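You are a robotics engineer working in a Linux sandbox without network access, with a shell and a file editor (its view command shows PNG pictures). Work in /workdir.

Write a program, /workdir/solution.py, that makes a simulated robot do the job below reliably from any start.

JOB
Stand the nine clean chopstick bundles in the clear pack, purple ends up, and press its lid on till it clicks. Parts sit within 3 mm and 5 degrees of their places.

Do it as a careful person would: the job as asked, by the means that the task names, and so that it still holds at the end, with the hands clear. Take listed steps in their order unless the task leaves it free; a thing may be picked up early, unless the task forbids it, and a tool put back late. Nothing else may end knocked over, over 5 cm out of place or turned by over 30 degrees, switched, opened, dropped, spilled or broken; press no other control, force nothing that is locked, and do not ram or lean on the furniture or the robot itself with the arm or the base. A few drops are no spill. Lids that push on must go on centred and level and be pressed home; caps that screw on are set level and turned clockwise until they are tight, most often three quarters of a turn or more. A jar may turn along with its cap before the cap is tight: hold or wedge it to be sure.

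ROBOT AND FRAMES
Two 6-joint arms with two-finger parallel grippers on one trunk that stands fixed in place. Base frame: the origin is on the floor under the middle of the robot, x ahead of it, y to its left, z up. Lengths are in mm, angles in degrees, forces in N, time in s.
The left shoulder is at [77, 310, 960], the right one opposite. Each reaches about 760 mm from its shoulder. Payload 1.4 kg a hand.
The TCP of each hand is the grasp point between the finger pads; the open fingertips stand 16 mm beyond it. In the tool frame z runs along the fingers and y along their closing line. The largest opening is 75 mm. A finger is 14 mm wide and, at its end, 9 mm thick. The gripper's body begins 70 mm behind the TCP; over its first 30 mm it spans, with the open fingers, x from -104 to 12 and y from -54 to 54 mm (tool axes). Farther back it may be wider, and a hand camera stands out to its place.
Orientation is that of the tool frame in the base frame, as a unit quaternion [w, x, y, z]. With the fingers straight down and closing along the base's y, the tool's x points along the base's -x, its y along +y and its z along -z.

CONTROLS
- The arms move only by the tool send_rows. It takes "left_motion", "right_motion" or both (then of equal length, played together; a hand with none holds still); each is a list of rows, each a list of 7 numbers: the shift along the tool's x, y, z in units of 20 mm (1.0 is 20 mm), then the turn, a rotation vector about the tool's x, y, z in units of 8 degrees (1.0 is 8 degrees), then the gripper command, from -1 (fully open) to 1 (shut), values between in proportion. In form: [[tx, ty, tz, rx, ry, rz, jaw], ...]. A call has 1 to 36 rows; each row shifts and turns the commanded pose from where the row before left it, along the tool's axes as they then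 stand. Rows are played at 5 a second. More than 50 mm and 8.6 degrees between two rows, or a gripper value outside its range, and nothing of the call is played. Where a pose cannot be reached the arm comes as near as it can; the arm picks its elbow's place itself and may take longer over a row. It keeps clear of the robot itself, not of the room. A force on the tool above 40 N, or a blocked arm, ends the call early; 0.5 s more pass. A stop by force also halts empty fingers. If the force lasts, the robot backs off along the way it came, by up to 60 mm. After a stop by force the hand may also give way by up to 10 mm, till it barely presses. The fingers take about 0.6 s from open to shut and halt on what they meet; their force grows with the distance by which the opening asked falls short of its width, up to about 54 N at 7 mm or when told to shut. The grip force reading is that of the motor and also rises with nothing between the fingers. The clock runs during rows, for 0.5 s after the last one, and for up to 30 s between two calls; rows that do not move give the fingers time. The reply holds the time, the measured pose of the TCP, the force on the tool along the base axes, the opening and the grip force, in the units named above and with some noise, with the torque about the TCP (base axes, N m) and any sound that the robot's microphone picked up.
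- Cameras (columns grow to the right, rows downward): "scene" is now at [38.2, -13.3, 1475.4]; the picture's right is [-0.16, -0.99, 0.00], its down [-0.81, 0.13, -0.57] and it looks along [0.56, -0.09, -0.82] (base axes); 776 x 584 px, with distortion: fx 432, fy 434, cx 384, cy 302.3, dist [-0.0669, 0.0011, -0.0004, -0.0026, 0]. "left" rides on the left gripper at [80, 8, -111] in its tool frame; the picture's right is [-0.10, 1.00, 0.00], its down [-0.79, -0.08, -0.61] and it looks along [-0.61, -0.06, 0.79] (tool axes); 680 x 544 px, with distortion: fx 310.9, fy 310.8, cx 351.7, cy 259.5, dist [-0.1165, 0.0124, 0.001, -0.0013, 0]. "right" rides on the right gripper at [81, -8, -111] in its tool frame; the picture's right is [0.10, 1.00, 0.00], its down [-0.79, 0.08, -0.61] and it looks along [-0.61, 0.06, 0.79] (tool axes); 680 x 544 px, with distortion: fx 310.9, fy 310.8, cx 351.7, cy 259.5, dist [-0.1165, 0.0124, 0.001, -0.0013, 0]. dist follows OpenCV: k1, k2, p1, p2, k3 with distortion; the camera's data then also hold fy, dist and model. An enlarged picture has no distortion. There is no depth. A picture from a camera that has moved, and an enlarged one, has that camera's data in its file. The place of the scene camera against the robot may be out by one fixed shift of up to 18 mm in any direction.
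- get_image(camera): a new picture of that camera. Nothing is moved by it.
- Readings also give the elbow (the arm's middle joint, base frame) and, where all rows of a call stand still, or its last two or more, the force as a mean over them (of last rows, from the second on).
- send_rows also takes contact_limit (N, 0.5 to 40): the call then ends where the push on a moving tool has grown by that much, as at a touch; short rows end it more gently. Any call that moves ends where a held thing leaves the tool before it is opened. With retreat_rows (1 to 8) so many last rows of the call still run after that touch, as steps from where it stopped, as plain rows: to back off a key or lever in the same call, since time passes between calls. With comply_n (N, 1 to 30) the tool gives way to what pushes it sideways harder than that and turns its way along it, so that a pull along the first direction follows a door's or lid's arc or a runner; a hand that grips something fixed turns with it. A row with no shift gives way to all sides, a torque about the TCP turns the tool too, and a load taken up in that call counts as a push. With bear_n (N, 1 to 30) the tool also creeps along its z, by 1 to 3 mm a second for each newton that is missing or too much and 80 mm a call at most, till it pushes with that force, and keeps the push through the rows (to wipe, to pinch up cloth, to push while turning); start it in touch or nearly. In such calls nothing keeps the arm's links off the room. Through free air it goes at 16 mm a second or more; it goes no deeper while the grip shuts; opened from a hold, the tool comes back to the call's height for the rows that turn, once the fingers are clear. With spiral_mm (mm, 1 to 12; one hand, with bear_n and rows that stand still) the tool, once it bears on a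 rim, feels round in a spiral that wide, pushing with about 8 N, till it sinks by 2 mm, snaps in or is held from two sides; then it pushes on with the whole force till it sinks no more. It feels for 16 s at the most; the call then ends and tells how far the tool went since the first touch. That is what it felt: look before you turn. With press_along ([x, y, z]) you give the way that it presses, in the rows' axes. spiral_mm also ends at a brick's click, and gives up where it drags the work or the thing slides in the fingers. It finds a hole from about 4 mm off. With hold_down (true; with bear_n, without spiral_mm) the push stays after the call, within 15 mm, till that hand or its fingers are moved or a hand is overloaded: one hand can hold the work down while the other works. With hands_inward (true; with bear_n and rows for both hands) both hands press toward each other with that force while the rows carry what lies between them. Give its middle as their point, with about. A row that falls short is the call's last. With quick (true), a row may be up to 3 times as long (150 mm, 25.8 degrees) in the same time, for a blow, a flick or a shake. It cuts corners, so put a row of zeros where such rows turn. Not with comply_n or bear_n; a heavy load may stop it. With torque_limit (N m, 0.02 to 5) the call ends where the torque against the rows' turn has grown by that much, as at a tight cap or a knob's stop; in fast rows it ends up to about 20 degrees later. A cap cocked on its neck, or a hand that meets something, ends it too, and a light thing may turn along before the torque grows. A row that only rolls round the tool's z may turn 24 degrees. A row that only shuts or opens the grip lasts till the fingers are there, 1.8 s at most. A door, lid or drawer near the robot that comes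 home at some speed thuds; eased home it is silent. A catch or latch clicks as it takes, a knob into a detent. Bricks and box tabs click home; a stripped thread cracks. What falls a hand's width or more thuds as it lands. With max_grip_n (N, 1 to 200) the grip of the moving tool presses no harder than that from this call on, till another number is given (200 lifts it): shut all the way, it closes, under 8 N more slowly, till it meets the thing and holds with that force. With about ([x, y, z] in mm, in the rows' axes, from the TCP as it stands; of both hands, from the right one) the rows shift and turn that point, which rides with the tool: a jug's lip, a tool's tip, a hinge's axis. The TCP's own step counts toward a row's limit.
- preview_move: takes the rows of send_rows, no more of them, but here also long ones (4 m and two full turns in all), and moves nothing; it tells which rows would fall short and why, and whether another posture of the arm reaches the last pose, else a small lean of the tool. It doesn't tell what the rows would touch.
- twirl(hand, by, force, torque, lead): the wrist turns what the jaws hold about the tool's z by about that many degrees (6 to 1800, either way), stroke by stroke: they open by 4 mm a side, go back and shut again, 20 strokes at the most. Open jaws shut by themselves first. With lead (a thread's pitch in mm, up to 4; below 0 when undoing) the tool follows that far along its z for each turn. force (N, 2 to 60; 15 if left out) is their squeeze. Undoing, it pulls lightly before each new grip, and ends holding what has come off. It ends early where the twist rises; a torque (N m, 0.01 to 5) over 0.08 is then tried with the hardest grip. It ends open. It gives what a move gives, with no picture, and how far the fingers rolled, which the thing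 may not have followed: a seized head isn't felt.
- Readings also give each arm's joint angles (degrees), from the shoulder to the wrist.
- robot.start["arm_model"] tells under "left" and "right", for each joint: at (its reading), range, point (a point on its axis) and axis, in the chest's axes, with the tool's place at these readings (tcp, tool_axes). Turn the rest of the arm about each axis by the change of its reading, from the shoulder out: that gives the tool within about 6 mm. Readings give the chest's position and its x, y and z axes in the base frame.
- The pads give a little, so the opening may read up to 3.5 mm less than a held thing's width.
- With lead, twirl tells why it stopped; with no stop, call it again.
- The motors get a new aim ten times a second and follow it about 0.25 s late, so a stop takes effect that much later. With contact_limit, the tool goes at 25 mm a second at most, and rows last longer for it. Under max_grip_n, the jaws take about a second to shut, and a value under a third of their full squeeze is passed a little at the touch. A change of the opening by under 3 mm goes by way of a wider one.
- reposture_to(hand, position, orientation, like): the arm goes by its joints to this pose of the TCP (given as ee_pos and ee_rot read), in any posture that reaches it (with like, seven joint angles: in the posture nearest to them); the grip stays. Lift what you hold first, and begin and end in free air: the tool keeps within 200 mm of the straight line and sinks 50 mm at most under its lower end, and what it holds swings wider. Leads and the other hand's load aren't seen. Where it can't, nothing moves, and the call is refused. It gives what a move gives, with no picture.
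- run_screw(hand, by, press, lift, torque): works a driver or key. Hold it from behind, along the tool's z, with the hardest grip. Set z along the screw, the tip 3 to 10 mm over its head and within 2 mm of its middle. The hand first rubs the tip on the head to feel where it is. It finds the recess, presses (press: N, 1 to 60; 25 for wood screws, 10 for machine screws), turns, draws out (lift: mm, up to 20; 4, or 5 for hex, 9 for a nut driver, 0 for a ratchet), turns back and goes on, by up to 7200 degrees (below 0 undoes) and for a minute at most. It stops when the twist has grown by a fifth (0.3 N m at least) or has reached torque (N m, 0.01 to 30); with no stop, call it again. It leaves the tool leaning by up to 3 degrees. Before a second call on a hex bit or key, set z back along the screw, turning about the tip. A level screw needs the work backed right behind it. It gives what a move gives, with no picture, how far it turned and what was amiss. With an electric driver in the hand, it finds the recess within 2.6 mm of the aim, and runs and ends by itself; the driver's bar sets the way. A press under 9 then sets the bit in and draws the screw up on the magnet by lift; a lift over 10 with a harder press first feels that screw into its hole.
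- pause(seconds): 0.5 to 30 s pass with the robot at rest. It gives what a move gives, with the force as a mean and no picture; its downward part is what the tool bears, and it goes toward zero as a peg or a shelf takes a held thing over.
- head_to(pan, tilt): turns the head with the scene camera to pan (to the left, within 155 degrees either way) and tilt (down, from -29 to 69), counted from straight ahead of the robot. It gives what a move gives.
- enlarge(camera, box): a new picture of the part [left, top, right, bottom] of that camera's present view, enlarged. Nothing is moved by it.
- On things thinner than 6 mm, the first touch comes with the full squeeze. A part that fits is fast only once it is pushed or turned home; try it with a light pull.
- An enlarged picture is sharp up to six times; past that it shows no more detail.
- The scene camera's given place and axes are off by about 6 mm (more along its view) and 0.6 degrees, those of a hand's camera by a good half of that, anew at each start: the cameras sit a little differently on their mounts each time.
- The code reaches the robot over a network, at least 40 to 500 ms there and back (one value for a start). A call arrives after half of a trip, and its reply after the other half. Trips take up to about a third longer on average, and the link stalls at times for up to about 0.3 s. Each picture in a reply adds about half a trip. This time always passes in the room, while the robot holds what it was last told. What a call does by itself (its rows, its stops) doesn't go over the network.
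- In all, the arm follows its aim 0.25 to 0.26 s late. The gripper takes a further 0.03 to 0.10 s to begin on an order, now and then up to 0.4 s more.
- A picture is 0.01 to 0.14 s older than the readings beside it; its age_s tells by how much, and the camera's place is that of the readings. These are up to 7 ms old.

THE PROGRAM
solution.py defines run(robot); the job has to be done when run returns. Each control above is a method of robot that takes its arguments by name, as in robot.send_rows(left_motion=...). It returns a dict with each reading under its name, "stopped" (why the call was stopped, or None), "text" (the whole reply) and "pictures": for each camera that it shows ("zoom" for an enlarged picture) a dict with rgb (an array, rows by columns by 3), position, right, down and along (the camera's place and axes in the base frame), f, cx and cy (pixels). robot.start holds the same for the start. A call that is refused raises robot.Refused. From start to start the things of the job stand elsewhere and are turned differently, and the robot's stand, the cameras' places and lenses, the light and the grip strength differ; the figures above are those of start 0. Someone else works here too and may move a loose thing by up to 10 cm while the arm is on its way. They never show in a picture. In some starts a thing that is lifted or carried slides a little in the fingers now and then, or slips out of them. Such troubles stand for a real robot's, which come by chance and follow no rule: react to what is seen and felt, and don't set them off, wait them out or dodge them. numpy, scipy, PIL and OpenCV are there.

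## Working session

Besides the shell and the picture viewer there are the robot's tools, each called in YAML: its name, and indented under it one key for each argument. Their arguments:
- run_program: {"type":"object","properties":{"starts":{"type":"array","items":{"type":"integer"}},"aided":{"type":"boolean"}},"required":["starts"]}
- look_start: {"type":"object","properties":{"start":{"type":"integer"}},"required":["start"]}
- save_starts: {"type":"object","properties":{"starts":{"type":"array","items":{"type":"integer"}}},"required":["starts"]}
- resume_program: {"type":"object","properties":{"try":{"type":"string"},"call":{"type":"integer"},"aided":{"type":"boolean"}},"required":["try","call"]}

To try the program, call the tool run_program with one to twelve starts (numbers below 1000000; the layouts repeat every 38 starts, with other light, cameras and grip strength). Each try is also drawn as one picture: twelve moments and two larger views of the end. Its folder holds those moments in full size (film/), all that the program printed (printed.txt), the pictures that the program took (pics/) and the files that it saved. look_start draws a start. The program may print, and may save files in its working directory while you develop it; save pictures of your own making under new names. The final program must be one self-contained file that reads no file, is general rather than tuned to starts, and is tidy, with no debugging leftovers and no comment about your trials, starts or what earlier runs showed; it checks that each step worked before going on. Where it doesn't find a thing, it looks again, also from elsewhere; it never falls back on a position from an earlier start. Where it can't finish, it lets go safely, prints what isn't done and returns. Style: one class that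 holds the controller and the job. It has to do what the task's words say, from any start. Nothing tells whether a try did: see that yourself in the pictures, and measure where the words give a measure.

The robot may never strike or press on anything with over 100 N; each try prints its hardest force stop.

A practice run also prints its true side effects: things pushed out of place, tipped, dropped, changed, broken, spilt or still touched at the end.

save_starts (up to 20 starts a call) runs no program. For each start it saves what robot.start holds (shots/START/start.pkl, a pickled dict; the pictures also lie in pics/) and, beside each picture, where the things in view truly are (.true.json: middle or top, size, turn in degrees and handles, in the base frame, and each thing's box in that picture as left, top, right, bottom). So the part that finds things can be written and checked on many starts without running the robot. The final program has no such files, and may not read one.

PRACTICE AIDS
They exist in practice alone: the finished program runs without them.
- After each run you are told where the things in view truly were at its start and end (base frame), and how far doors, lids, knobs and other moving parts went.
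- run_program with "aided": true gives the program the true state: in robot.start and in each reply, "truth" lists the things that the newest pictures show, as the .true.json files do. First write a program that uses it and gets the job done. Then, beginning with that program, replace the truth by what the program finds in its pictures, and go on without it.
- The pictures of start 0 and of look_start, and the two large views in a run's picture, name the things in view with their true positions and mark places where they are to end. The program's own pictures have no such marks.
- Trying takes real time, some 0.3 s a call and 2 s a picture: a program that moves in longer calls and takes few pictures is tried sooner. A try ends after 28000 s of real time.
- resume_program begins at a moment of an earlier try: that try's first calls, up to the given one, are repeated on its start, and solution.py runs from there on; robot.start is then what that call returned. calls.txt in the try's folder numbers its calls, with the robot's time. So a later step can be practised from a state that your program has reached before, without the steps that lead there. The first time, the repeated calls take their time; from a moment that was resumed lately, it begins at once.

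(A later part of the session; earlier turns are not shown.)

```bash
cd /workdir; cat src/c_core.py src/d_move.py
```

```text
class Packer:
    """The job, with one joint estimate of where the things are and of how far off the arms and cameras read."""

    def __init__(self, robot):
        self.robot = robot
        self.read, self.opening, self.clicked, self.closed = {}, {}, False, False
        self.setbacks, self.searching = 0, False
        self.take(robot.start)
        self.lens = {side: inv(self.read[side]) @ camera_pose(robot.start['pictures'][side]) for side in SIGN}
        self.state, self.cover, self.slot = np.zeros(0), np.zeros((0, 0)), {}
        self.things = {}
        self.random = np.random.default_rng(0)
        self.command = dict(self.read)
        self.jaw = {side: -1.0 for side in SIGN}
        self.restart('scene', [9] * 3 + [0.7] * 3)
        for side in SIGN:
            self.restart(side, [0.5, 0.7, 0.8, 3.2, 2.2, 2.2] + [0.06, 0.06, 0.15, 0.25] + [3.5] * 3 + [0.5] * 3)
            self.restart(side + ' camera', [2.5] * 3 + [0.3] * 3)
            self.restart(side + ' play', PLAY)

    # ------------------------------------------------------------------ what is known

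    def restart(self, name, spread):
        """Sets a part of the state to zero, with this uncertainty."""
        if name not in self.slot:
            self.slot[name] = np.arange(len(spread)) + len(self.state)
            self.state, self.cover = np.pad(self.state, (0, len(spread))), np.pad(self.cover, (0, len(spread)))
        self.fade(name, spread, 0)

    def fade(self, name, spread, keep):
        """Keeps only a share of what is known of a part of the state."""
        part = self.slot[name]
        self.state[part] *= keep
        self.cover[part] *= keep
        self.cover[:, part] *= keep
        self.cover[part, part] += (1 - keep ** 2) * np.square(spread)

    def doubt(self, name, spread):
        self.cover[self.slot[name], self.slot[name]] += np.square(spread)

    def take(self, reply):
        """Keeps the readings of a reply, and whether the lid has clicked and not popped off since."""
        self.reply = reply
        heard = str(reply.get('heard'))
        self.clicked = (self.clicked or 'snap' in heard or 'click' in heard) and 'pop' not in heard
        for side in SIGN:
            axes = Rotation.from_quat(np.roll(reply[side + '_ee_rot'], -1)).as_matrix()
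            self.read[side] = pose(reply[side + '_ee_pos'], axes)
            self.opening[side] = reply[side + '_gripper_width']

    def hand(self, side, read=None):
        """Where the tool truly is at a reading."""
        read = self.read[side] if read is None else read
        q = joints(side, read)[0]
        error = self.state[self.slot[side]]
        sag = np.r_[0, (error[6:10] + SAG) * weight_torques(side, q), 0]
        mount = pose([60, 300 * SIGN[side], 960])
        arm = mount @ nudge(DROOP + error[10:] + error[3:6] @ LEVERS) @ inv(mount) @ links(side, q + error[:6] + sag)[0]
        return arm @ inv(links(side, q)[0]) @ read @ nudge(self.state[self.slot[side + ' play']])

    def eye(self, view):
        """Where a view's camera truly is."""
        name = view['camera']
        if name == 'scene':
            error = self.state[self.slot[name]]
            return pose(view['pose'][:3, 3] + error[:3], turn(error[3:]) @ view['pose'][:3, :3])
        tool = self.hand(name, view['pose'] @ inv(self.lens[name]))
        return tool @ self.lens[name] @ nudge(self.state[self.slot[name + ' camera']])

    def where(self, name):
        thing = self.things[name]
        anchor = self.hand(thing['hand']) if thing['hand'] else thing['anchor']
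        return anchor @ nudge(self.state[self.slot[name]]) @ thing['pose']

    def note(self, name, kind, T, spread=(6, 6, 0.3, 0.2, 0.2, 3)):
        """Records a thing that rests at about this pose."""
        self.things[name] = {'kind': kind, 'hand': None, 'anchor': pose(T[:3, 3]), 'pose': pose(axes=T[:3, :3])}
        self.restart(name, spread)

    def held(self, name):
        """The pose of a held thing in its tool's frame."""
        return nudge(self.state[self.slot[name]]) @ self.things[name]['pose']

    def held_by(self, *sides):
        return [name for name, thing in self.things.items() if thing['hand'] in sides]

    def named(self, *kinds):
        return [name for name, thing in self.things.items() if thing['kind'] in kinds]

    def resting(self):
        return [name for name in self.named(*OUTLINES) if not self.things[name]['hand']]

    def solids(self, without=()):
        """The things and the arms as boxes; during a search also the space in which a lost thing may be."""
        solids = [box(pose(), (-400, 160), (-420, 420), (0, 895)), box(pose(), (-100, 20), (-60, 60), (0, 1400))]
        if 'pack' in self.things:
            pack = self.where('pack')
            solids.append(box(pack, (CARDS, CARDS + 300), (-700, 700), (0, 270)))
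            if self.searching and 'lost' not in without:
                solids += [box(pack, (-min(r, FRONT), r), (-r, r), (0, top))
                           for r, top in ((CARDS, 150), (120, 240), (60, 410))]
        for name, thing in self.things.items():
            if name not in without:
                solids += thing_solids(thing['kind'], self.where(name))
        for side in set(SIGN) - set(without):
            solids += hand_solids(self.hand(side), self.opening[side]) + arm_solids(side, self.read[side])
        return solids

    # ------------------------------------------------------------------ seeing

    def picture(self, camera, around=None):
        """A new view; an enlarged one if points are given that it has to show."""
        if around is None:
            reply = self.robot.get_image(camera=camera)
        else:
            pixels = project(self.whole, self.eye(self.whole), around)
            size = np.array(self.whole['bright'].shape[::-1])
            half = size * np.clip(np.ptp(pixels, axis=0) / size, 1 / 6, 1).max() / 2
            middle = np.clip((pixels.min(0) + pixels.max(0)) / 2, half, size - half)
            reply = self.robot.enlarge(camera=camera, box=[int(v) for v in np.r_[middle - half, middle + half]])
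        shot = reply['pictures'][camera if around is None else 'zoom']
        if camera in SIGN:
            self.read[camera] = camera_pose(shot) @ inv(self.lens[camera])
        return dict(layers(np.asarray(shot['rgb'])), camera=camera, pose=camera_pose(shot),
                    focal=[shot['f'], shot.get('fy', shot['f'])], centre=[shot['cx'], shot['cy']],
                    dist=shot.get('dist', np.zeros(4)))

    def linearise(self, function, parts):
        """A pose, and how it shifts and turns about the origin with each number of the state."""
        T = function()
        slopes = np.zeros((6, len(self.state)))
        for i in np.concatenate([self.slot[part] for part in parts]):
            self.state[i] += 1e-3
            D = function() @ inv(T)
            self.state[i] -= 1e-3
            slopes[:, i] = np.r_[D[:3, 3], D[2, 1], D[0, 2], D[1, 0]] / 1e-3
        return T, slopes

    def sightings(self, views, names):
        """For each view and thing, the points of its edges that should show."""
        def arm(side):
            return [side, side + ' play'] if side in SIGN else []

        poses = {name: self.linearise(lambda: self.where(name), [name] + arm(self.things[name]['hand']))
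                 for name in names}
        solids = self.solids(without=[*names, 'lost'])
        own = {name: thing_solids(self.things[name]['kind'], poses[name][0]) for name in names}
        for view in views:
            camera = view['camera']
            parts = arm(camera) + [camera + ' camera' if camera in SIGN else camera]
            eye, eye_slopes = self.linearise(lambda: self.eye(view), parts)
            for name, (T, slopes) in poses.items():
                others = solids + [solid for other in names if other != name for solid in own[other]]
                thing = self.things[name]
                for part, (layer, edge) in OUTLINES[thing['kind']](carry(inv(T), eye[:3, 3]), thing).items():
                    edge = np.vstack(edge + [np.zeros((0, 9))])
                    if not len(edge):
                        continue
                    points = carry(T, edge[:, :3])
                    across = unit(np.cross(points - eye[:3, 3], edge[:, 3:6] @ T[:3, :3].T))
                    across *= np.sign(np.sum(across * (edge[:, 6:] @ T[:3, :3].T), 1, keepdims=True) + 1e-9)
                    shown = np.isfinite(sample(view[layer], project(view, eye, points)))
                    shown &= ~hidden(points, eye[:3, 3], others)
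                    if shown.any():
                        yield dict(name=name, part=part, view=view, eye=eye, image=view[layer], is_line=part == 'grid',
                                   points=points[shown], across=across[shown], slopes=slopes - eye_slopes)

    def search(self, views, names, cover):
        """Jumps to the one of many likely states whose outlines fit the views best."""
        steps = self.random.multivariate_normal(np.zeros(len(cover)), cover, 3000, method='eigh')
        score = np.zeros(len(steps))
        for seen in self.sightings(views, names):
            if not seen['is_line']:
                twist = (steps @ seen['slopes'].T)[:, None]
                points = seen['points'] + twist[..., :3] + np.cross(twist[..., 3:], seen['points'])
                image = cv2.GaussianBlur(seen['image'], (0, 0), 1.5)
                inner, outer = (sample(image, project(seen['view'], seen['eye'], points + seen['across'] * d))
                                for d in (-5, 5))
                score += np.nansum(inner - outer, 1)
        self.state += steps[score.argmax()]

    def measure(self, views, names, reaches=(5, 3, 2, 2), rough=False):
        """Corrects the state by the edges of these things. Gives the share of each one's edges that fits."""
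        before, firmness = self.state.copy(), inv(self.cover)
        for share in (1.6, 0.4, 0.1) if rough else ():
            self.search(views, names, self.cover * share)
        for reach in reaches:
            slopes, misses, noise, found, owner = [np.zeros((0, len(before)))], [], [], [], []
            for seen in self.sightings(views, names):
                points, across = seen['points'], seen['across']
                pixel = norm(points - seen['eye'][:3, 3], axis=1) / seen['view']['focal'][0]
                offsets = np.linspace(-1, 1, 41) * (reach + 1.5 * np.median(pixel))
                profiles = sample(seen['image'], project(
                    seen['view'], seen['eye'], points[:, None] + across[:, None] * offsets[:, None]))
                miss, clear = find_edges(np.nan_to_num(profiles), offsets, np.median(pixel), seen['is_line'])
                slopes.append(np.c_[across, np.cross(points, across)] @ seen['slopes'])
                misses += list(miss)
                noise += list(np.maximum(np.hypot(0.35, 0.35 * pixel), reach / 5))
                found += list(clear & np.isfinite(profiles).all(1))
                owner += [(seen['name'], seen['part'])] * len(points)
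            slopes, misses, noise, found = np.vstack(slopes), np.array(misses), np.array(noise), np.array(found, bool)
            step = np.zeros(len(before))
            for _ in range(10):
                weight = 0.2 * found / noise ** 2 / (1 + ((misses - slopes @ step) / noise) ** 2) ** 1.5
                firmer = firmness + slopes.T @ (slopes * weight[:, None])
                step = np.linalg.solve(firmer, slopes.T @ (weight * misses) - firmness @ (self.state - before))
            self.state += step
        self.cover = inv(firmer)
        fits = found & (np.abs(misses - slopes @ step) < 2 * noise)
        shares = {name: {} for name in names}
        for name, part in set(owner):
            mine = np.array([o == (name, part) for o in owner])
            if mine.sum() >= 6:
                shares[name][part] = fits[mine].mean()
        return shares

    def scan(self, view, score, angles, middle, size):
        """Searches the table for a pattern of strips. Gives its matches, best first, as (score, place, angle)."""
        x, y = np.meshgrid(*[np.arange(-s / 2, s / 2, 2) + m for m, s in zip(middle, size)], indexing='ij')
        eye, flats = self.eye(view), {}

        def strip(layer, height, start, end, width):
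            if (layer, height) not in flats:
                points = np.stack([x, y, np.full_like(x, TABLE + height)], -1)
                flats[layer, height] = np.nan_to_num(sample(view[layer], project(view, eye, points)))
            kernel = np.zeros((141, 141), np.uint8)
            ends = [np.int32((turn(Z * angle)[:2, :2] @ p / 2 + 70)[::-1] * 16).tolist() for p in (start, end)]
            cv2.line(kernel, *ends, 255, max(1, width // 2 - 1), cv2.LINE_AA, 4)
            return cv2.filter2D(flats[layer, height], -1, np.float32(kernel) / kernel.sum())

        best, turned = np.full(x.shape, -np.inf), np.zeros(x.shape)
        for angle in angles:
            value = score(strip)
            turned[value > best] = angle
            best = np.maximum(best, value)
        peaks = np.nonzero(best == ndimage.maximum_filter(best, 15))
        return sorted(zip(best[peaks], np.c_[x[peaks], y[peaks]].tolist(), turned[peaks]), reverse=True)


    # ------------------------------------------------------------------ moving

    def aim(self, side, goal):
        """The reading at which the tool truly is at the goal."""
        read = goal
        for _ in range(3):
            read = goal @ inv(self.hand(side, read)) @ read
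        return read

    def play(self, side, path, may_stop=False):
        """Sends a hand's command through these poses, and checks that it still has what it held."""
        before = self.read[side]
        for first in range(0, len(path), 36):
            poses = np.array([self.command[side], *path[first:first + 36]])
            steps = gap(poses[:-1], poses[1:]) / ([20] * 3 + [8] * 3)
            self.take(self.robot.send_rows(**{side + '_motion': np.insert(steps, 6, self.jaw[side], 1).tolist()}))
            short = self.reply['stopped'] or 'out of reach' in self.reply['text']
            self.command[side] = self.read[side] if short else poses[-1]
            if short:
                break
        moved = norm(gap(before, self.read[side]) / ([200] * 3 + [40] * 3))
        self.fade(side + ' play', PLAY, np.exp(-moved - 0.05))
        for name in self.held_by(*SIGN):
            holder = self.things[name]['hand']
            if self.opening[holder] < EMPTY or holder == side and 'left the tool' in str(self.reply['stopped']):
                raise RuntimeError('the %s slipped out of the fingers' % self.things.pop(name)['kind'])
        if self.reply['stopped'] and not may_stop:
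            raise RuntimeError('a move was ' + self.reply['stopped'])

    def glide(self, side, command, step, **options):
        """Takes the command to another along a straight line."""
        change = gap(self.command[side], command)
        count = int(max(norm(change[:3]) / step, norm(change[3:]) / min(step / 3, 7))) + 1
        self.play(side, self.command[side] @ nudge(np.linspace(0, change, count + 1)[1:]), **options)

    def shift(self, side, vector, step=10, **options):
        self.glide(side, pose(vector) @ self.command[side], step, **options)

    def straight(self, side, goal, step=25, **options):
        """Moves the tool straight to a goal, keeping the offset by which the command has to lead it."""
        self.glide(side, self.aim(side, goal) @ inv(self.read[side]) @ self.command[side], step, **options)

    def settle(self, side, goal, within=1.5, tries=3):
        for _ in range(tries):
            error = gap(self.hand(side), goal)
            if norm(error[:3]) < within and norm(error[3:]) < within:
                return
            self.straight(side, goal)

    def relax(self, side):
        """Makes a hand's command equal to its reading, since a stop leaves the command unknown."""
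        read = self.read[side]
        with suppress(self.robot.Refused):
            self.take(self.robot.reposture_to(
                hand=side, position=read[:3, 3].tolist(), like=list(self.reply[side + '_joint angles']),
                orientation=np.roll(Rotation.from_matrix(read[:3, :3]).as_quat(), 1).tolist()))
            self.command[side] = read

    def leeway(self, side, without=(), opening=None):
        """A function that tells how far each point of an arm and its load keeps from all else, by the tool's pose."""
        load = [name for name in self.held_by(side) if name not in without]
        parts = hand_solids(pose(), self.opening[side] if opening is None else opening)
        for name in load:
            parts += thing_solids(self.things[name]['kind'], self.held(name))
        points, others = cloud(parts), self.solids(without=[side, *load, *without])
        floor = TABLE - 12 * (np.arange(len(points)) >= len(cloud(parts[:3])))

        def leeway(T):
            body = carry(T, points)
            return np.r_[clearance(body, others), clearance(bones(side, T)[:9], others) - 50, body[:, 2] - floor]
        return leeway

    def room(self, side, without=(), opening=None):
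        """Like leeway, for the point that has least."""
        leeway = self.leeway(side, without, opening)
        return lambda T: leeway(T).min()

    def peril(self, poses):
        """How badly a thing would land from these poses: from high up, over an edge, on the pack or out of reach."""
        x, y, z = np.moveaxis(poses[..., :3, 3] - self.where('pack')[:3, 3], -1, 0)
        lean = poses[..., :2, 2] * np.sign(poses[..., 2:3, 2])
        toppling = HALF_LENGTH * (unit(lean - [0.25, 0]) - lean)[..., 0]
        risks = [(40 - x) / 50, -(x + toppling + 30) / 30, (np.abs(y) - 230) / 40, (170 - np.hypot(x, y)) / 60,
                 (poses[..., 0, 3] - 590) / 40]
        return z / 120 + np.maximum(risks, 0).sum(0)

    def route(self, side, goal, tries=300):
        """The joint angles that bend the arm's way to a pose so that it is short, and tight only near its ends."""
        leeway, start = self.leeway(side), self.hand(side)
        first, (last, margin) = joints(side, start)[0], joints(side, goal)
        ends = [(T[:3, 3], leeway(T) - 4) for T in (start, goal)]
        load = [self.held(name) for name in self.held_by(side)]

        def free(T, slack):
            wanted = np.min([np.minimum(spare + norm(T[:3, 3] - place) / 5, 30) for place, spare in ends], 0)
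            return np.all(leeway(T) > wanted - slack * np.abs(wanted))

        for spread, slack in ((20, 0), (40, 0), (40, 0.2), (60, 0.2), (40, 0.4), (60, 0.4)) if margin > 0 else ():
            ways = np.repeat(np.linspace(first, last, 4)[:, None], tries, 1)
            noise = self.random.normal(size=(2, tries, 6)) * np.linspace(0, spread, tries)[:, None]
            ways[1:3] = np.clip(ways[1:3] + noise, *JOINT_RANGE)
            angles = curve(ways, np.linspace(0, 1, 9))
            tools = links(side, angles.reshape(-1, 6))[0].reshape(9, tries, 4, 4)
            poses = tools @ (load + [pose()])[0]
            steps = norm(np.diff(poses[..., :3, 3], axis=0), axis=2) + norm(np.diff(angles, axis=0), axis=2)
            costs = np.sum(steps * (1 + self.peril((poses[1:] + poses[:-1]) / 2)) if load else steps, 0)
            for way in ways.swapaxes(0, 1)[costs.argsort()]:
                if all(free(T, slack) for T in self.random.permutation(sweep(side, way))):
                    return way[1:3]
        return None

    def travel(self, side, goal, bends=None):
        """Takes the arm to a pose through free air, and lets it come to rest."""
        bends = self.route(side, goal) if bends is None else bends
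        if bends is None:
            raise RuntimeError('the %s arm finds no free way' % side)
        first, last = (joints(side, T)[0] for T in (self.command[side], self.aim(side, goal)))
        path = sweep(side, [first, *bends, last])
        self.play(side, path + path[-1:] * 2)
        if norm(gap(self.hand(side), goal)[:3]) > 30:
            raise RuntimeError('the %s arm fell short' % side)

    def grip(self, side, opening):
        """Sets the fingers' opening; 0 shuts them on what is between them."""
        self.jaw[side] = float(1 - min(opening, 75) / 37.5)
        self.play(side, [self.command[side]] * 3)

    @staticmethod
    def parking(side):
        return pose([250, 480 * SIGN[side], 1030], pointing(35 * SIGN[side], 70))

    def park(self, side):
        if norm(gap(self.hand(side), self.parking(side))[:3]) > 40:
            self.travel(side, self.parking(side))
```

```bash
cd /workdir; cat src/e_survey.py src/f_pick.py
```

```text
    # ------------------------------------------------------------------ finding the things

    def shade(self, views, name, layer, points):
        """A layer's values at those of a thing's points that show in the views."""
        points, others, values = carry(self.where(name), points), self.solids(without=[name]), []
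        for view in views:
            eye = self.eye(view)
            values += list(sample(view[layer], project(view, eye, points[~hidden(points, eye[:3, 3], others)])))
        return np.array(values)[np.isfinite(values)]

    def new_name(self):
        return next(name for name in map('bundle {}'.format, itertools.count()) if name not in self.things)

    def find_pack(self):
        for pan, tilt in ((-5, 58), (8, 52), (-18, 63)):
            self.take(self.robot.head_to(pan=pan, tilt=tilt))
            self.whole = self.picture('scene')
            self.whole['wood'] = np.clip(np.minimum(self.whole['red'], self.whole['yellow']) * 4 - 0.3, 0, 1)
            for score, place, heading in self.scan(self.whole, pack_pattern, (-6, 0, 6), (450, 0), (500, 800))[:3]:
                self.note('pack', 'pack', pose([*place, TABLE], turn(Z * heading)), (30, 30, 0.3, 0.1, 0.1, 4))
                zoom = self.picture('scene', carry(self.where('pack'), [[-90, -110, 0], [90, 110, PACK_RIM]]))
                if self.measure([zoom], ['pack'], (8, 5, 3, 2, 2))['pack'].get('grid', 0) > 0.6:
                    return
                del self.things['pack']
        raise RuntimeError('the pack is not found')

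    def find_bundles(self):
        """Finds the bundles that lie flat on the table, and tells the clean ones from the spoilt."""
        pack = self.where('pack')
        views = [self.picture('scene', carry(pack, [[-110, y - 190, 0], [290, y + 190, 0]])) for y in (-290, 0, 290)]
        matches = self.scan(self.whole, bundle_pattern, range(-90, 90, 3), pack[:2, 3] + [80, 0], (620, 1200))
        for score, place, heading in matches[:16]:
            name = self.new_name()
            self.note(name, 'bundle', lying(place, heading))
            ends = [np.mean([0, *self.shade([self.whole], name, 'purple', grid(10, (-7, 7), (85 * end, 115 * end)))])
                    for end in (1, -1)]
            del self.things[name]
            if score > 0.15 and abs(ends[0] - ends[1]) > 0.1 and max(ends) > 0.15:
                self.note(name, 'bundle', lying(place, heading + 180 * (ends[1] > ends[0])), (8, 8, 0.3, 0.2, 0.2, 3))
        shares = self.measure(views, self.resting(), (8, 5, 3, 2, 2))
        for name in self.named('bundle'):
            face = self.shade(views, name, 'dark', grid(11, (-8, 8), (-112, 30)))
            stains = np.mean(face > np.percentile(face, 20) + 0.3) if len(face) else 1
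            sides, band = shares[name].get('sides', 0), shares[name].get('band', 0.5)
            if sides < 0.25:
                del self.things[name]
            elif 4 * stains > sides + band / 2 - 0.5:
                self.things[name]['kind'] = 'spoilt'
        self.spare = max(len(self.named('bundle', 'spoilt')) - 9, 1)

    def visit(self, side, target, headings, dips, distances):
        """Takes a hand to where its camera sees the target ahead of the fingers. Tells whether it could."""
        room = self.room(side)
        for distance, heading, dip in itertools.product(distances, np.multiply(headings, SIGN[side]), dips):
            eye = target - pointing(heading, dip)[:, 2] * distance
            T = pose(eye, pointing(heading, dip + 14)) @ pose(-self.lens[side][:3, 3])
            bends = self.route(side, T) if joints(side, T)[1] > 6 and room(T) > 25 else None
            if bends is not None:
                self.travel(side, T, bends)
                return True
        return False

    def look_around(self):
        """Views of the table from the head and from several places of each hand, which also show how the arms err."""
        self.whole = self.picture('scene')
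        views = [dict(self.whole, eye=self.eye(self.whole))]
        self.searching = True
        for side in SIGN:
            self.grip(side, 4)
            for (x, y, z), headings, dips in LOOKOUTS:
                target = carry(self.where('pack'), [x, y * SIGN[side], z] + self.random.normal(0, 4 * self.setbacks, 3))
                if self.visit(side, target, headings, dips, (380, 430, 480)):
                    view = self.picture(side)
                    self.measure([view], self.resting(), (8, 5, 3, 2), rough=True)
                    views.append(dict(view, eye=self.eye(view)))
            self.park(side)
        self.searching = False
        return views

    def clues(self, view):
        """A view's purple and its bare table; neither is known where something black is in the way."""
        surface = carry(self.where('pack'), grid((-FRONT, 290), (-350, 350), 0)[::23])
        red, dark = (sample(view[layer], project(view, view['eye'], surface)) for layer in ('red', 'dark'))
        bare = red < np.nanmedian(red)
        red, dark = view['red'] - np.median(red[bare]), view['dark'] - np.median(dark[bare])
        black = ndimage.binary_opening(dark > 0.5, np.ones((15, 15))) & (view['purple'] < 0.25)
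        found = dict(streaks(dark), purple=np.clip(2 * view['purple'], 0, 1),
                     table=np.clip(1.5 - np.maximum(red / 0.05, -dark / 0.25), 0, 1))
        return dict(view, **{layer: np.float32(np.where(black, np.nan, found[layer])) for layer in found})

    def likeness(self, look, kind, pack, poses, stride=1):
        """How much each of these poses looks like a thing of this kind; -1 where none could rest."""
        frame, half = thing_solids(kind, pose())[0]
        middle = (poses @ frame)[:, :3, 3] - pack
        lowest = middle[:, 2] - np.abs(poses[:, 2, :3]) @ half
        support = np.where(norm(middle[:, :2], axis=1) > 130, 45, 270 if kind == 'lid' else 160)
        rests = (lowest > -14) & (lowest < support) & (middle[:, 0] > -FRONT - 10)
        if kind == 'bundle':
            axis = carry(poses, np.linspace(Z * -110, Z * 110, 5)) - pack
            rests &= (np.abs(axis) > [42, 42, 120]).any(2).all(1) | (np.abs(poses[:, 2, 2]) > 0.99)
        values = np.full(len(poses), -1.0)
        values[rests] = sum(weight * look(layer, carry(poses[rests], points[::stride])).mean(1)
                            for layer, weight, points in MARKS[kind])
        return values

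    def candidates(self, clues, kind, count):
        """The poses, found from the purple places in space, that look most like a thing of this kind."""
        pack, fine = self.where('pack')[:3, 3], partial(evidence, clues)
        corner, anchor = pack - [260, 450, 0], purple_part(kind, pose())[0][:3, 3]
        space = 6 * np.moveaxis(np.indices((97, 147, 72), np.float32), 0, -1) + np.float32(corner)
        volumes = {layer: piecewise(partial(fine, layer), space, 3) for layer in ('purple', 'table')}
        spots = space.reshape(-1, 3)[np.argsort(volumes['table'] - volumes['purple'], axis=None)[:6000:3]]

        def coarse(layer, points):
            return ndimage.map_coordinates(volumes[layer], np.moveaxis((points - corner) / 6, -1, 0), order=0)

        def worth(poses):
            return self.likeness(fine, kind, pack, poses) + (grain(clues, poses) if kind == 'bundle' else 0)

        seeds = []
        for axes in attitudes(kind):
            poses = pose(spots - axes @ anchor, axes)
            seeds += list(poses[self.likeness(coarse, kind, pack, poses, 5).argsort()[-12:]])
        seeds = np.array(seeds)
        for judge in (partial(self.likeness, coarse, kind, pack), worth):
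            seeds = seeds[np.argsort(-piecewise(judge, seeds, 400))[:6000]]
        for _ in range(count):
            T = seeds[0]
            for spread in (1, 1, 1, 0.7, 0.5, 0.3, 0.2):
                steps = self.random.normal(size=(100, 6)) * np.linspace(0, spread, 100)[:, None] * [4, 4, 4, 3, 3, 3]
                poses = T @ nudge(steps)
                T = poses[worth(poses).argmax()]
            yield T
            seeds = seeds[1:][norm(seeds[1:, :3, 3] - T[:3, 3], axis=1) > 30]

    def hunt(self, clues, kind, count):
        """Records up to so many more things of a kind, however they lie. Gives their names."""
        poses, names = np.array(list(self.candidates(clues, kind, 8 + 2 * count)) if count > 0 else []), []
        for _ in range(count):
            values = self.likeness(partial(evidence, clues), kind, self.where('pack')[:3, 3], poses)
            if kind == 'bundle':
                axes = carry(poses, grid(0, 0, (-110, 110)))
                values[np.median(clearance(axes, self.solids(without=['pack', 'lid'])), 1) < 0] = -1
            if values.max() > 0.42:
                best = np.argmax((values > 0.42) * (1 + values + (grain(clues, poses) if kind == 'bundle' else 0)))
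                names.append('lid' if kind == 'lid' else self.new_name())
                self.note_stray(names[-1], kind, poses[best])
                self.explain(clues, names[-1])
                poses = np.delete(poses, best, 0)
        return names

    def explain(self, clues, name):
        """Takes the clues away that a known thing accounts for."""
        kind, T = self.things[name]['kind'], self.where(name)
        blank(clues, purple_part(kind, T), purple=np.nan if kind in ('pack', 'standing') else 0)
        if kind != 'lid':
            blank(clues, thing_solids(kind, T)[0], cosine=np.nan, sine=np.nan)

    def note_stray(self, name, kind, T):
        """Records a thing at about this pose; flat on the table if it is nearly so."""
        if kind == 'bundle':
            across = unit(np.cross(T[:3, 2], Z + 0.02 * X))
            T = pose(T[:3, 3], np.c_[np.cross(across, T[:3, 2]), across, T[:3, 2]])
        frame, half = thing_solids(kind, T)[0]
        axis = np.abs(T[2, :3]).argmax()
        level = turn(np.degrees(np.cross(T[:3, axis] * np.sign(T[2, axis]), Z)))
        laying = pose([*frame[:2, 3], TABLE + half[axis]], level) @ pose(-frame[:3, 3])
        points = cloud([(frame, half)])
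        if norm(carry(laying, points) - points, axis=1).max() < 9:
            self.note(name, kind, laying @ T, (4, 4, 0.5, 0.3, 0.3, 2))
        else:
            self.note(name, kind, T, (4, 4, 4, 2, 2, 2))
        self.things[name]['stray'] = True

    def stains(self, views, name):
        """The share of a bundle's white part that is yellow."""
        shades = [self.shade([view], name, 'yellow', rings(7, *range(-112, 30, 3))) for view in views]
        return np.mean(np.hstack([0, *(shade > np.median(shade) + 0.1 for shade in shades if len(shade) > 60)]))

    def sort_bundles(self, views, spoilt):
        """Tells the spoilt bundles from the clean ones, by their stains and by where spoilt ones lay before."""
        def suspicion(name):
            away = [norm(carry(self.where(name), ends) - carry(T, ends)) for T in spoilt]
            return self.stains(views, name) + 0.15 * np.exp(-min(away, default=np.inf) / 85)

        ends = [Z * -HALF_LENGTH, Z * HALF_LENGTH]
        values = {name: suspicion(name) for name in self.named('bundle', 'spoilt')}
        count = max(len(values) + len(self.named('standing')) - 9, max(values.values(), default=0) > 0.08)
        for rank, name in enumerate(sorted(values, key=values.get, reverse=True)):
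            self.things[name]['kind'] = 'spoilt' if rank < count else 'bundle'

    def survey(self):
        """Looks the table over, keeps the things that are still in their places and searches for the others."""
        views, spoilt = self.look_around(), [self.where(name) for name in self.named('spoilt')]
        clues = [self.clues(view) for view in views]
        for name in self.named('pack', 'standing'):
            self.explain(clues, name)
        for name in self.named('lid', 'bundle', 'spoilt'):
            kind, T = 'lid' if name == 'lid' else 'bundle', self.where(name)
            if self.likeness(partial(evidence, clues), kind, self.where('pack')[:3, 3], T[None])[0] < 0.45:
                del self.things[name]
        for name in self.named('lid', 'bundle', 'spoilt'):
            self.explain(clues, name)
        found = self.hunt(clues, 'lid', 1 - len(self.named('lid')))
        strays = self.hunt(clues, 'bundle', 9 + self.spare - len(self.named('bundle', 'spoilt', 'standing')))
        if found + strays:
            self.measure(views, found + strays, (6, 4, 3, 2))
        self.sort_bundles(views, spoilt)

    # ------------------------------------------------------------------ picking up and handing over

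    def check_place(self, name, share):
        """Forgets a thing whose edges do not show where they should, unless searches keep finding it there."""
        if share < 0.35 and self.setbacks < 3:
            raise RuntimeError('the %s is not where it was' % self.things.pop(name)['kind'])

    def seize(self, side, width, away):
        """Shuts the fingers on something this wide, or else opens them again and backs off."""
        before = self.jaw[side]
        self.grip(side, 0)
        if abs(self.opening[side] - width) > 4.5 or self.opening[side] < EMPTY:
            self.grip(side, 37.5 * (1 - before))
            self.shift(side, away)
            raise RuntimeError('the %s hand missed' % side)

    def attach(self, name, side):
        """Records that a hand has shut on a thing; the pads have centred and squared it."""
        T = inv(self.hand(side)) @ self.where(name)
        axis = np.abs(T[1, :2]).argmax()
        T = pose(axes=Rotation.align_vectors([Y], [T[:3, axis] * np.sign(T[1, axis])])[0].as_matrix()) @ T
        T[1, 3] = 0
        if name != 'lid' and self.things[name].pop('stray', False) and (self.opening[side] > 24.4) != axis:
            T = T @ pose(axes=turn(Z * 90))
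        self.things[name].update(hand=side, pose=T, ready=False, askew=False)
        self.restart(name, [2, 0.5, 2, 0.4, 2, 0.4])

    def rise(self, name):
        """How far a thing has to be lifted to come clear of the table, the pack and what stands in it."""
        points = carry(inv(self.where('pack')), cloud(thing_solids(self.things[name]['kind'], self.where(name))))
        over = points[(np.abs(points[:, :2]) < 48).all(1), 2]
        return max(50, (PACK_FLOOR + 2 * HALF_LENGTH if name == 'lid' else PACK_RIM) + 25 - over.min(initial=999))

    def bundle_grips(self, name):
        """The ways to take a resting bundle, easiest first: hand, its pose in the bundle's frame, way out, twist."""
        T, rise, choices = self.where(name), Z * self.rise(name), []
        leans, twists = np.reshape(np.meshgrid((0, 7, -7, 14, -14, 22, -22), (0, 25, -25, 45, -45)), (2, -1))
        askew = pose(axes=turn(np.outer(twists, X)) @ turn(np.outer(leans, Z)))
        for roll, way, along, tilt in itertools.product(
                (0, 90, 180, 270), (1, -1), range(-100, 101, 20), (0, 10, 20, 28, 36, 44)):
            face, grip = pose(Z * along, turn(Z * roll)), pose(X * 8, np.c_[way * Z, way * Y, -X] @ turn(Y * -tilt))
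            out, grips = (T @ face)[:3, 0], face @ askew @ grip
            for side in SIGN if out[2] > -0.4 and (T @ face @ grip)[2, 3] > TABLE + 55 * (1 - out[2]) else ():
                margins = np.min([joints(side, pose(shift) @ T @ grips)[1] for shift in (out * 0, out * 60, rise)], 0)
                if margins.max() > 4:
                    costs = 8 * self.passes(side, face @ grip) + abs(along) / 10 + tilt / 5 + abs(leans) + abs(twists)
                    costs += 200 / np.maximum(margins, 1) + 4 * self.setbacks * self.random.random(len(grips))
                    choices += [(costs[i], side, grips[i], out, twists[i]) for i in np.flatnonzero(margins > 4)]
        return [choice[1:] for choice in sorted(choices, key=lambda choice: choice[0])]

    def choose_bundle(self):
        """The next bundle, and the easiest way to take it that has room; nothing should lie on it."""
        middle = carry(self.where('pack'), Y * 25 * SIGN[self.filler])
        names = sorted(self.named('bundle'), key=lambda name: abs(self.where(name)[1, 3] - middle[1]))
        loose, grips = self.named('bundle', 'spoilt'), lru_cache(None)(self.bundle_grips)
        fingers = lru_cache(None)(lambda opening: cloud(hand_solids(pose(), opening)))
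        room = lru_cache(None)(lambda side, opening: self.room(side, [OTHER[side], *loose], opening))
        for (wanted, between, width, may_twist), name in itertools.product(PICKING, names):
            T, solids = self.where(name), self.solids(without=[name, *SIGN])
            axis, others = carry(T, grid(0, 0, (-115, 115))), solids[:1]
            others += [solid for other in loose if other != name for solid in thing_solids('bundle', self.where(other))]
            for side, grip, out, twist in grips(name) if clearance(axis + Z * 20, others).min() > between else ():
                tools, opening = pose(np.outer((0, 30, 60), out)) @ T @ grip, width + 0.6 * abs(twist)
                swing = pose(tools[0, :3, 3], turn(out * twist)) @ pose(-tools[0, :3, 3])
                if (not twist or may_twist and clearance(carry(swing, axis), solids).min() > 13 + between) and all(
                        clearance(carry(tool, fingers(opening)), others).min() > between
                        and room(side, opening)(tool) > wanted for tool in tools):
                    return name, side, grip, out, opening
        raise RuntimeError('no hand reaches a bundle' if names else 'no clean bundle is found')

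    def look_at_bundle(self, side, name, parts):
        """Measures a resting bundle with the camera of the hand that is about to take it; these parts have to show."""
        stray = self.things[name].get('stray', False)
        self.doubt(name, [3, 3, 2, 1, 1, 2] if stray else [2, 2, 0, 0, 0, 1])
        shares = self.measure([self.picture(side)], self.resting(), (8, 5, 3, 2), rough=stray)[name]
        self.check_place(name, min(max(shares.values(), default=1), *(shares.get(part, 1) for part in parts)))

    def pick(self):
        name, side, grip, out, opening = self.choose_bundle()
        self.grip(side, opening)
        self.travel(side, pose(out * 60) @ self.where(name) @ grip)
        self.look_at_bundle(side, name, ('sides', 'ends'))
        self.straight(side, pose(out * 30) @ self.where(name) @ grip, 10)
        self.settle(side, pose(out * 26) @ self.where(name) @ grip)
        self.look_at_bundle(side, name, ('sides',))
        goal, rise = self.where(name) @ grip, self.rise(name)
        self.straight(side, goal, 8)
        self.settle(side, goal, 3, 1)
        self.seize(side, 25, out * 60)
        self.attach(name, side)
        self.shift(side, Z * (rise + 15), 20)

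    def next_grips(self, tool, passes):
        """The other hand's grips that lead, in so many passes, to a grip on the purple end for standing the bundle."""
        if passes == 1:
            grips = [pose(Z * 104, np.c_[-Z, np.cross(way, -Z), way] @ turn(Y * self.tilt)) for way in (Y, -Y)]
        else:
            grips = [pose(Z * along, np.c_[end, np.cross(way, end), way])
                     for along in (0, -30, 25, -60, -90, 42, -104) for end in (Z, -Z) for way in (X, -X, Y, -Y)]
        for grip in grips:
            if (abs(grip[2, 3] - tool[2, 3]) > 55
                    and clearance(cloud(hand_solids(grip, 60)), hand_solids(tool, 26)).min() > 20
                    and (passes == 1 or next(self.next_grips(grip, passes - 1), None) is not None)):
                yield grip

    def passes(self, side, tool):
        """How often a bundle in this grip has to change hands."""
        return 2 if side == self.filler else 1 if list(self.next_grips(tool, 1)) else 3

    def meeting(self, name, grips):
        """A pose low over the table, and one of the grips, at which one hand can take a thing from the other."""
        giver, pack = self.things[name]['hand'], self.where('pack')
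        taker, here = OTHER[giver], self.where(name)
        others = self.solids(without=[name, *SIGN]) + [box(pose(), (0, 999), (-999, 999), (0, TABLE + 30))]
        beside = pack @ pose([0, 92 * SIGN[self.filler], 400], pointing(-82 * SIGN[self.filler], self.tilt))
        backed = [[-44, 0, -220], [-85, -25, -140], [-85, 25, -140], [70, 0, -166]]
        postures = {giver: joints(giver, self.hand(giver))[0], taker: joints(taker, beside)[0]}

        def worth(T, grip):
            tools = {giver: T @ inv(self.held(name)), taker: T @ grip}
            margins = [joints(side, tool @ pose(Z * back))[1] for side, tool in tools.items() for back in (0, -55)]
            left, right = (bones(side, tools[side]) for side in SIGN)
            arms = np.hstack([left, right, *(carry(tool, backed) for tool in tools.values())])
            margins += [(left[:, 8, 1] - right[:, 8, 1] - 170) / 3,
                        (norm(left[:, :9, None] - right[:, None, :9], axis=3).min((1, 2)) - 120) / 3,
                        (clearance(arms, others).min(1) - 60) / 2,
                        (clearance(carry(T, np.linspace(Z * -120, Z * 120, 7)), others).min(1) - 35) / 2]
            way = norm(T[:, :3, 3] - here[:3, 3], axis=1) + norm(T[:, :3, 3] - beside[:3, 3] + Z * 105, axis=1)
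            for side in {giver, self.filler}:
                way += norm(joints(side, tools[side])[0] - postures[side], axis=1) * 2
            return np.minimum(np.min(margins, 0), 15) - self.peril(T) - way / 100

        results = []
        for grip in grips:
            places = pack[:3, 3] + self.random.uniform([-40, -240, 120], [120, 240, 450], (2000, 3))
            poses = pose(places, Rotation.random(2000, random_state=self.random).as_matrix())
            for spread in np.linspace(1.5, 0.2, 12):
                best = poses[worth(poses, grip).argsort()[-8:]]
                changes = nudge(self.random.normal(size=(160, 6)) * [18, 18, 18, 7, 7, 7] * spread)
                poses = np.vstack([best, np.repeat(best, 20, 0) @ changes])
            results.append((worth(best, grip)[-1], best[-1], grip))
        return max(results, key=lambda result: result[0])[1:]

    def purple_end(self, views, name, slide=0):
        """How clearly the views show a bundle's purple end, or show it so much farther along the bundle."""
        band, body = [], []
        for view in views:
            near = unit(carry(inv(self.where(name)), self.eye(view)[:3, 3]) * [1, 1, 0])
            patch = grid(12, (-7, 7), (slide, slide + 30)) @ [near, np.cross(Z, near), Z]
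            band += list(self.shade([view], name, 'purple', patch + Z * 85))
            body += list(self.shade([view], name, 'purple', patch + Z * 42))
        return sum(band) / (len(band) + 30) - max(sum(body), 0) / (len(body) + 30)

    def check_slide(self, name, views):
        """Has a held bundle taken anew if its purple end shows far from where it should."""
        grip, expected = inv(self.held(name))[2, 3], self.purple_end(views, name)
        slides = [slide for slide in range(-100, 101, 5) if abs(grip - slide) < HALF_LENGTH and expected < 0.2]
        slide = max(slides, key=partial(self.purple_end, views, name), default=0)
        if abs(slide) > 15 and self.purple_end(views, name, slide) > max(expected, 0) + 0.17:
            self.things[name].update(pose=self.things[name]['pose'] @ pose(Z * slide), ready=False)
            raise RuntimeError('the bundle has slid in the fingers')

    def find_in_hand(self, name, views):
        """Measures how a held thing sits in the fingers, and searches farther if it seems to have slid."""
        state, cover, results = self.state, self.cover, []
        for spread in (3, 11):
            self.state, self.cover = state.copy(), cover.copy()
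            self.doubt(name, [spread, 0, spread, 0, 0.9 * spread, 1.3 + spread / 6])
            shares = self.measure(views, [name], (6, 4, 3, 2), rough=True)[name]
            results.append((np.mean(list(shares.values()) or 1) - spread / 80, self.state, self.cover, shares))
            if results[-1][0] > 0.65:
                break
        value, self.state, self.cover, shares = max(results, key=lambda result: result[0])
        if name != 'lid':
            self.check_slide(name, views)
        return shares

    def check_grip(self, name, share):
        """Has a held thing put down if its edges do not show where they should."""
        if share < 0.3:
            self.things[name]['askew'] = True
            raise RuntimeError('the %s is not seen in the hand' % self.things[name]['kind'])

    def hand_over(self, name):
        """Passes a bundle to the other hand."""
        giver = self.things[name]['hand']
        taker = OTHER[giver]
        tool = inv(self.held(name))
        grips = list(itertools.islice(self.next_grips(tool, self.passes(giver, tool)), 8))
        if not grips:
            raise RuntimeError('the other hand finds no grip')
        T, grip = self.meeting(name, grips)
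        self.travel(giver, T @ tool)
        zoom = self.picture('scene', carry(self.where(name), grid((-40, 40), (-40, 40), (20, 190))[::7]))
        self.jaw[taker] = -0.6
        self.travel(taker, self.where(name) @ grip @ pose(Z * -55))
        self.check_grip(name, max(self.find_in_hand(name, [self.picture(taker), zoom]).values(), default=1))
        goal = self.where(name) @ grip
        if clearance(cloud(hand_solids(goal, 60)), hand_solids(self.hand(giver), 26)).min() < 4:
            raise RuntimeError('the bundle has slid in the fingers')
        self.straight(taker, goal, 12)
        self.settle(taker, goal, 3)
        self.seize(taker, 25, goal[:3, 2] * -55)
        self.grip(giver, 55)
        self.attach(name, taker)
        self.things[name]['ready'] = grip[2, 3] > 100
        self.straight(giver, self.hand(giver) @ pose(Z * -55))
        self.park(giver)

    def set_down(self, name, worth=lambda T: 0, fit=lambda T: True):
        """Puts a held thing down at the best place that is free and within reach; if need be on other bundles."""
        side, here = self.things[name]['hand'], self.where(name)
        places = [carry(self.where('pack'), [x, y, 0]) for x in range(-20, 220, 32) for y in range(-270, 271, 30)]
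        if name == 'lid':
            poses = [pose(place, turn(Z * heading)) for place in places for heading in range(0, 360, 15)]
        else:
            poses = [pose(Z * up) @ lying(place, heading) @ pose(axes=turn(Z * roll)) for place in places
                     for heading in range(0, 360, 30) for roll in (0, 90, 180, 270) for up in (0, 38)]
        poses, grip, room = np.array(poses), inv(self.held(name)), self.room(side, [OTHER[side]])
        margins = np.min([joints(side, pose(Z * up) @ poses @ grip)[1] for up in (0, 50)], 0)
        values = np.minimum(margins, 20) - norm(poses[:, :2, 3] - here[:2, 3], axis=1) / 25
        values -= poses[:, 2, 3] + np.maximum(poses[:, 0, 3] - 540, 0) / 8
        values -= np.maximum(carry(self.where('pack'), X * 30)[0] - (poses @ grip)[:, 0, 3], 0) / 4
        choices = [(value + worth(T), T) for value, T in zip(values[margins > 5], poses[margins > 5])]
        for value, T in sorted(choices, key=lambda choice: -choice[0]):
            if all(room(pose(Z * up) @ T @ grip) > 10 + up / 4 for up in (2, 50)) and fit(T):
                bends = self.route(side, pose(Z * 45) @ T @ grip, 60)
                if bends is not None:
                    break
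        else:
            raise RuntimeError('there is no room to put the %s down' % self.things[name]['kind'])
        self.travel(side, pose(Z * 45) @ T @ grip, bends)
        self.straight(side, pose(Z * 12) @ T @ grip, 8)
        self.straight(side, pose(Z * -3) @ T @ grip, 4)
        self.grip(side, self.opening[side] + 18)
        self.note_stray(name, self.things[name]['kind'], T)
        self.shift(side, Z * 70)
```

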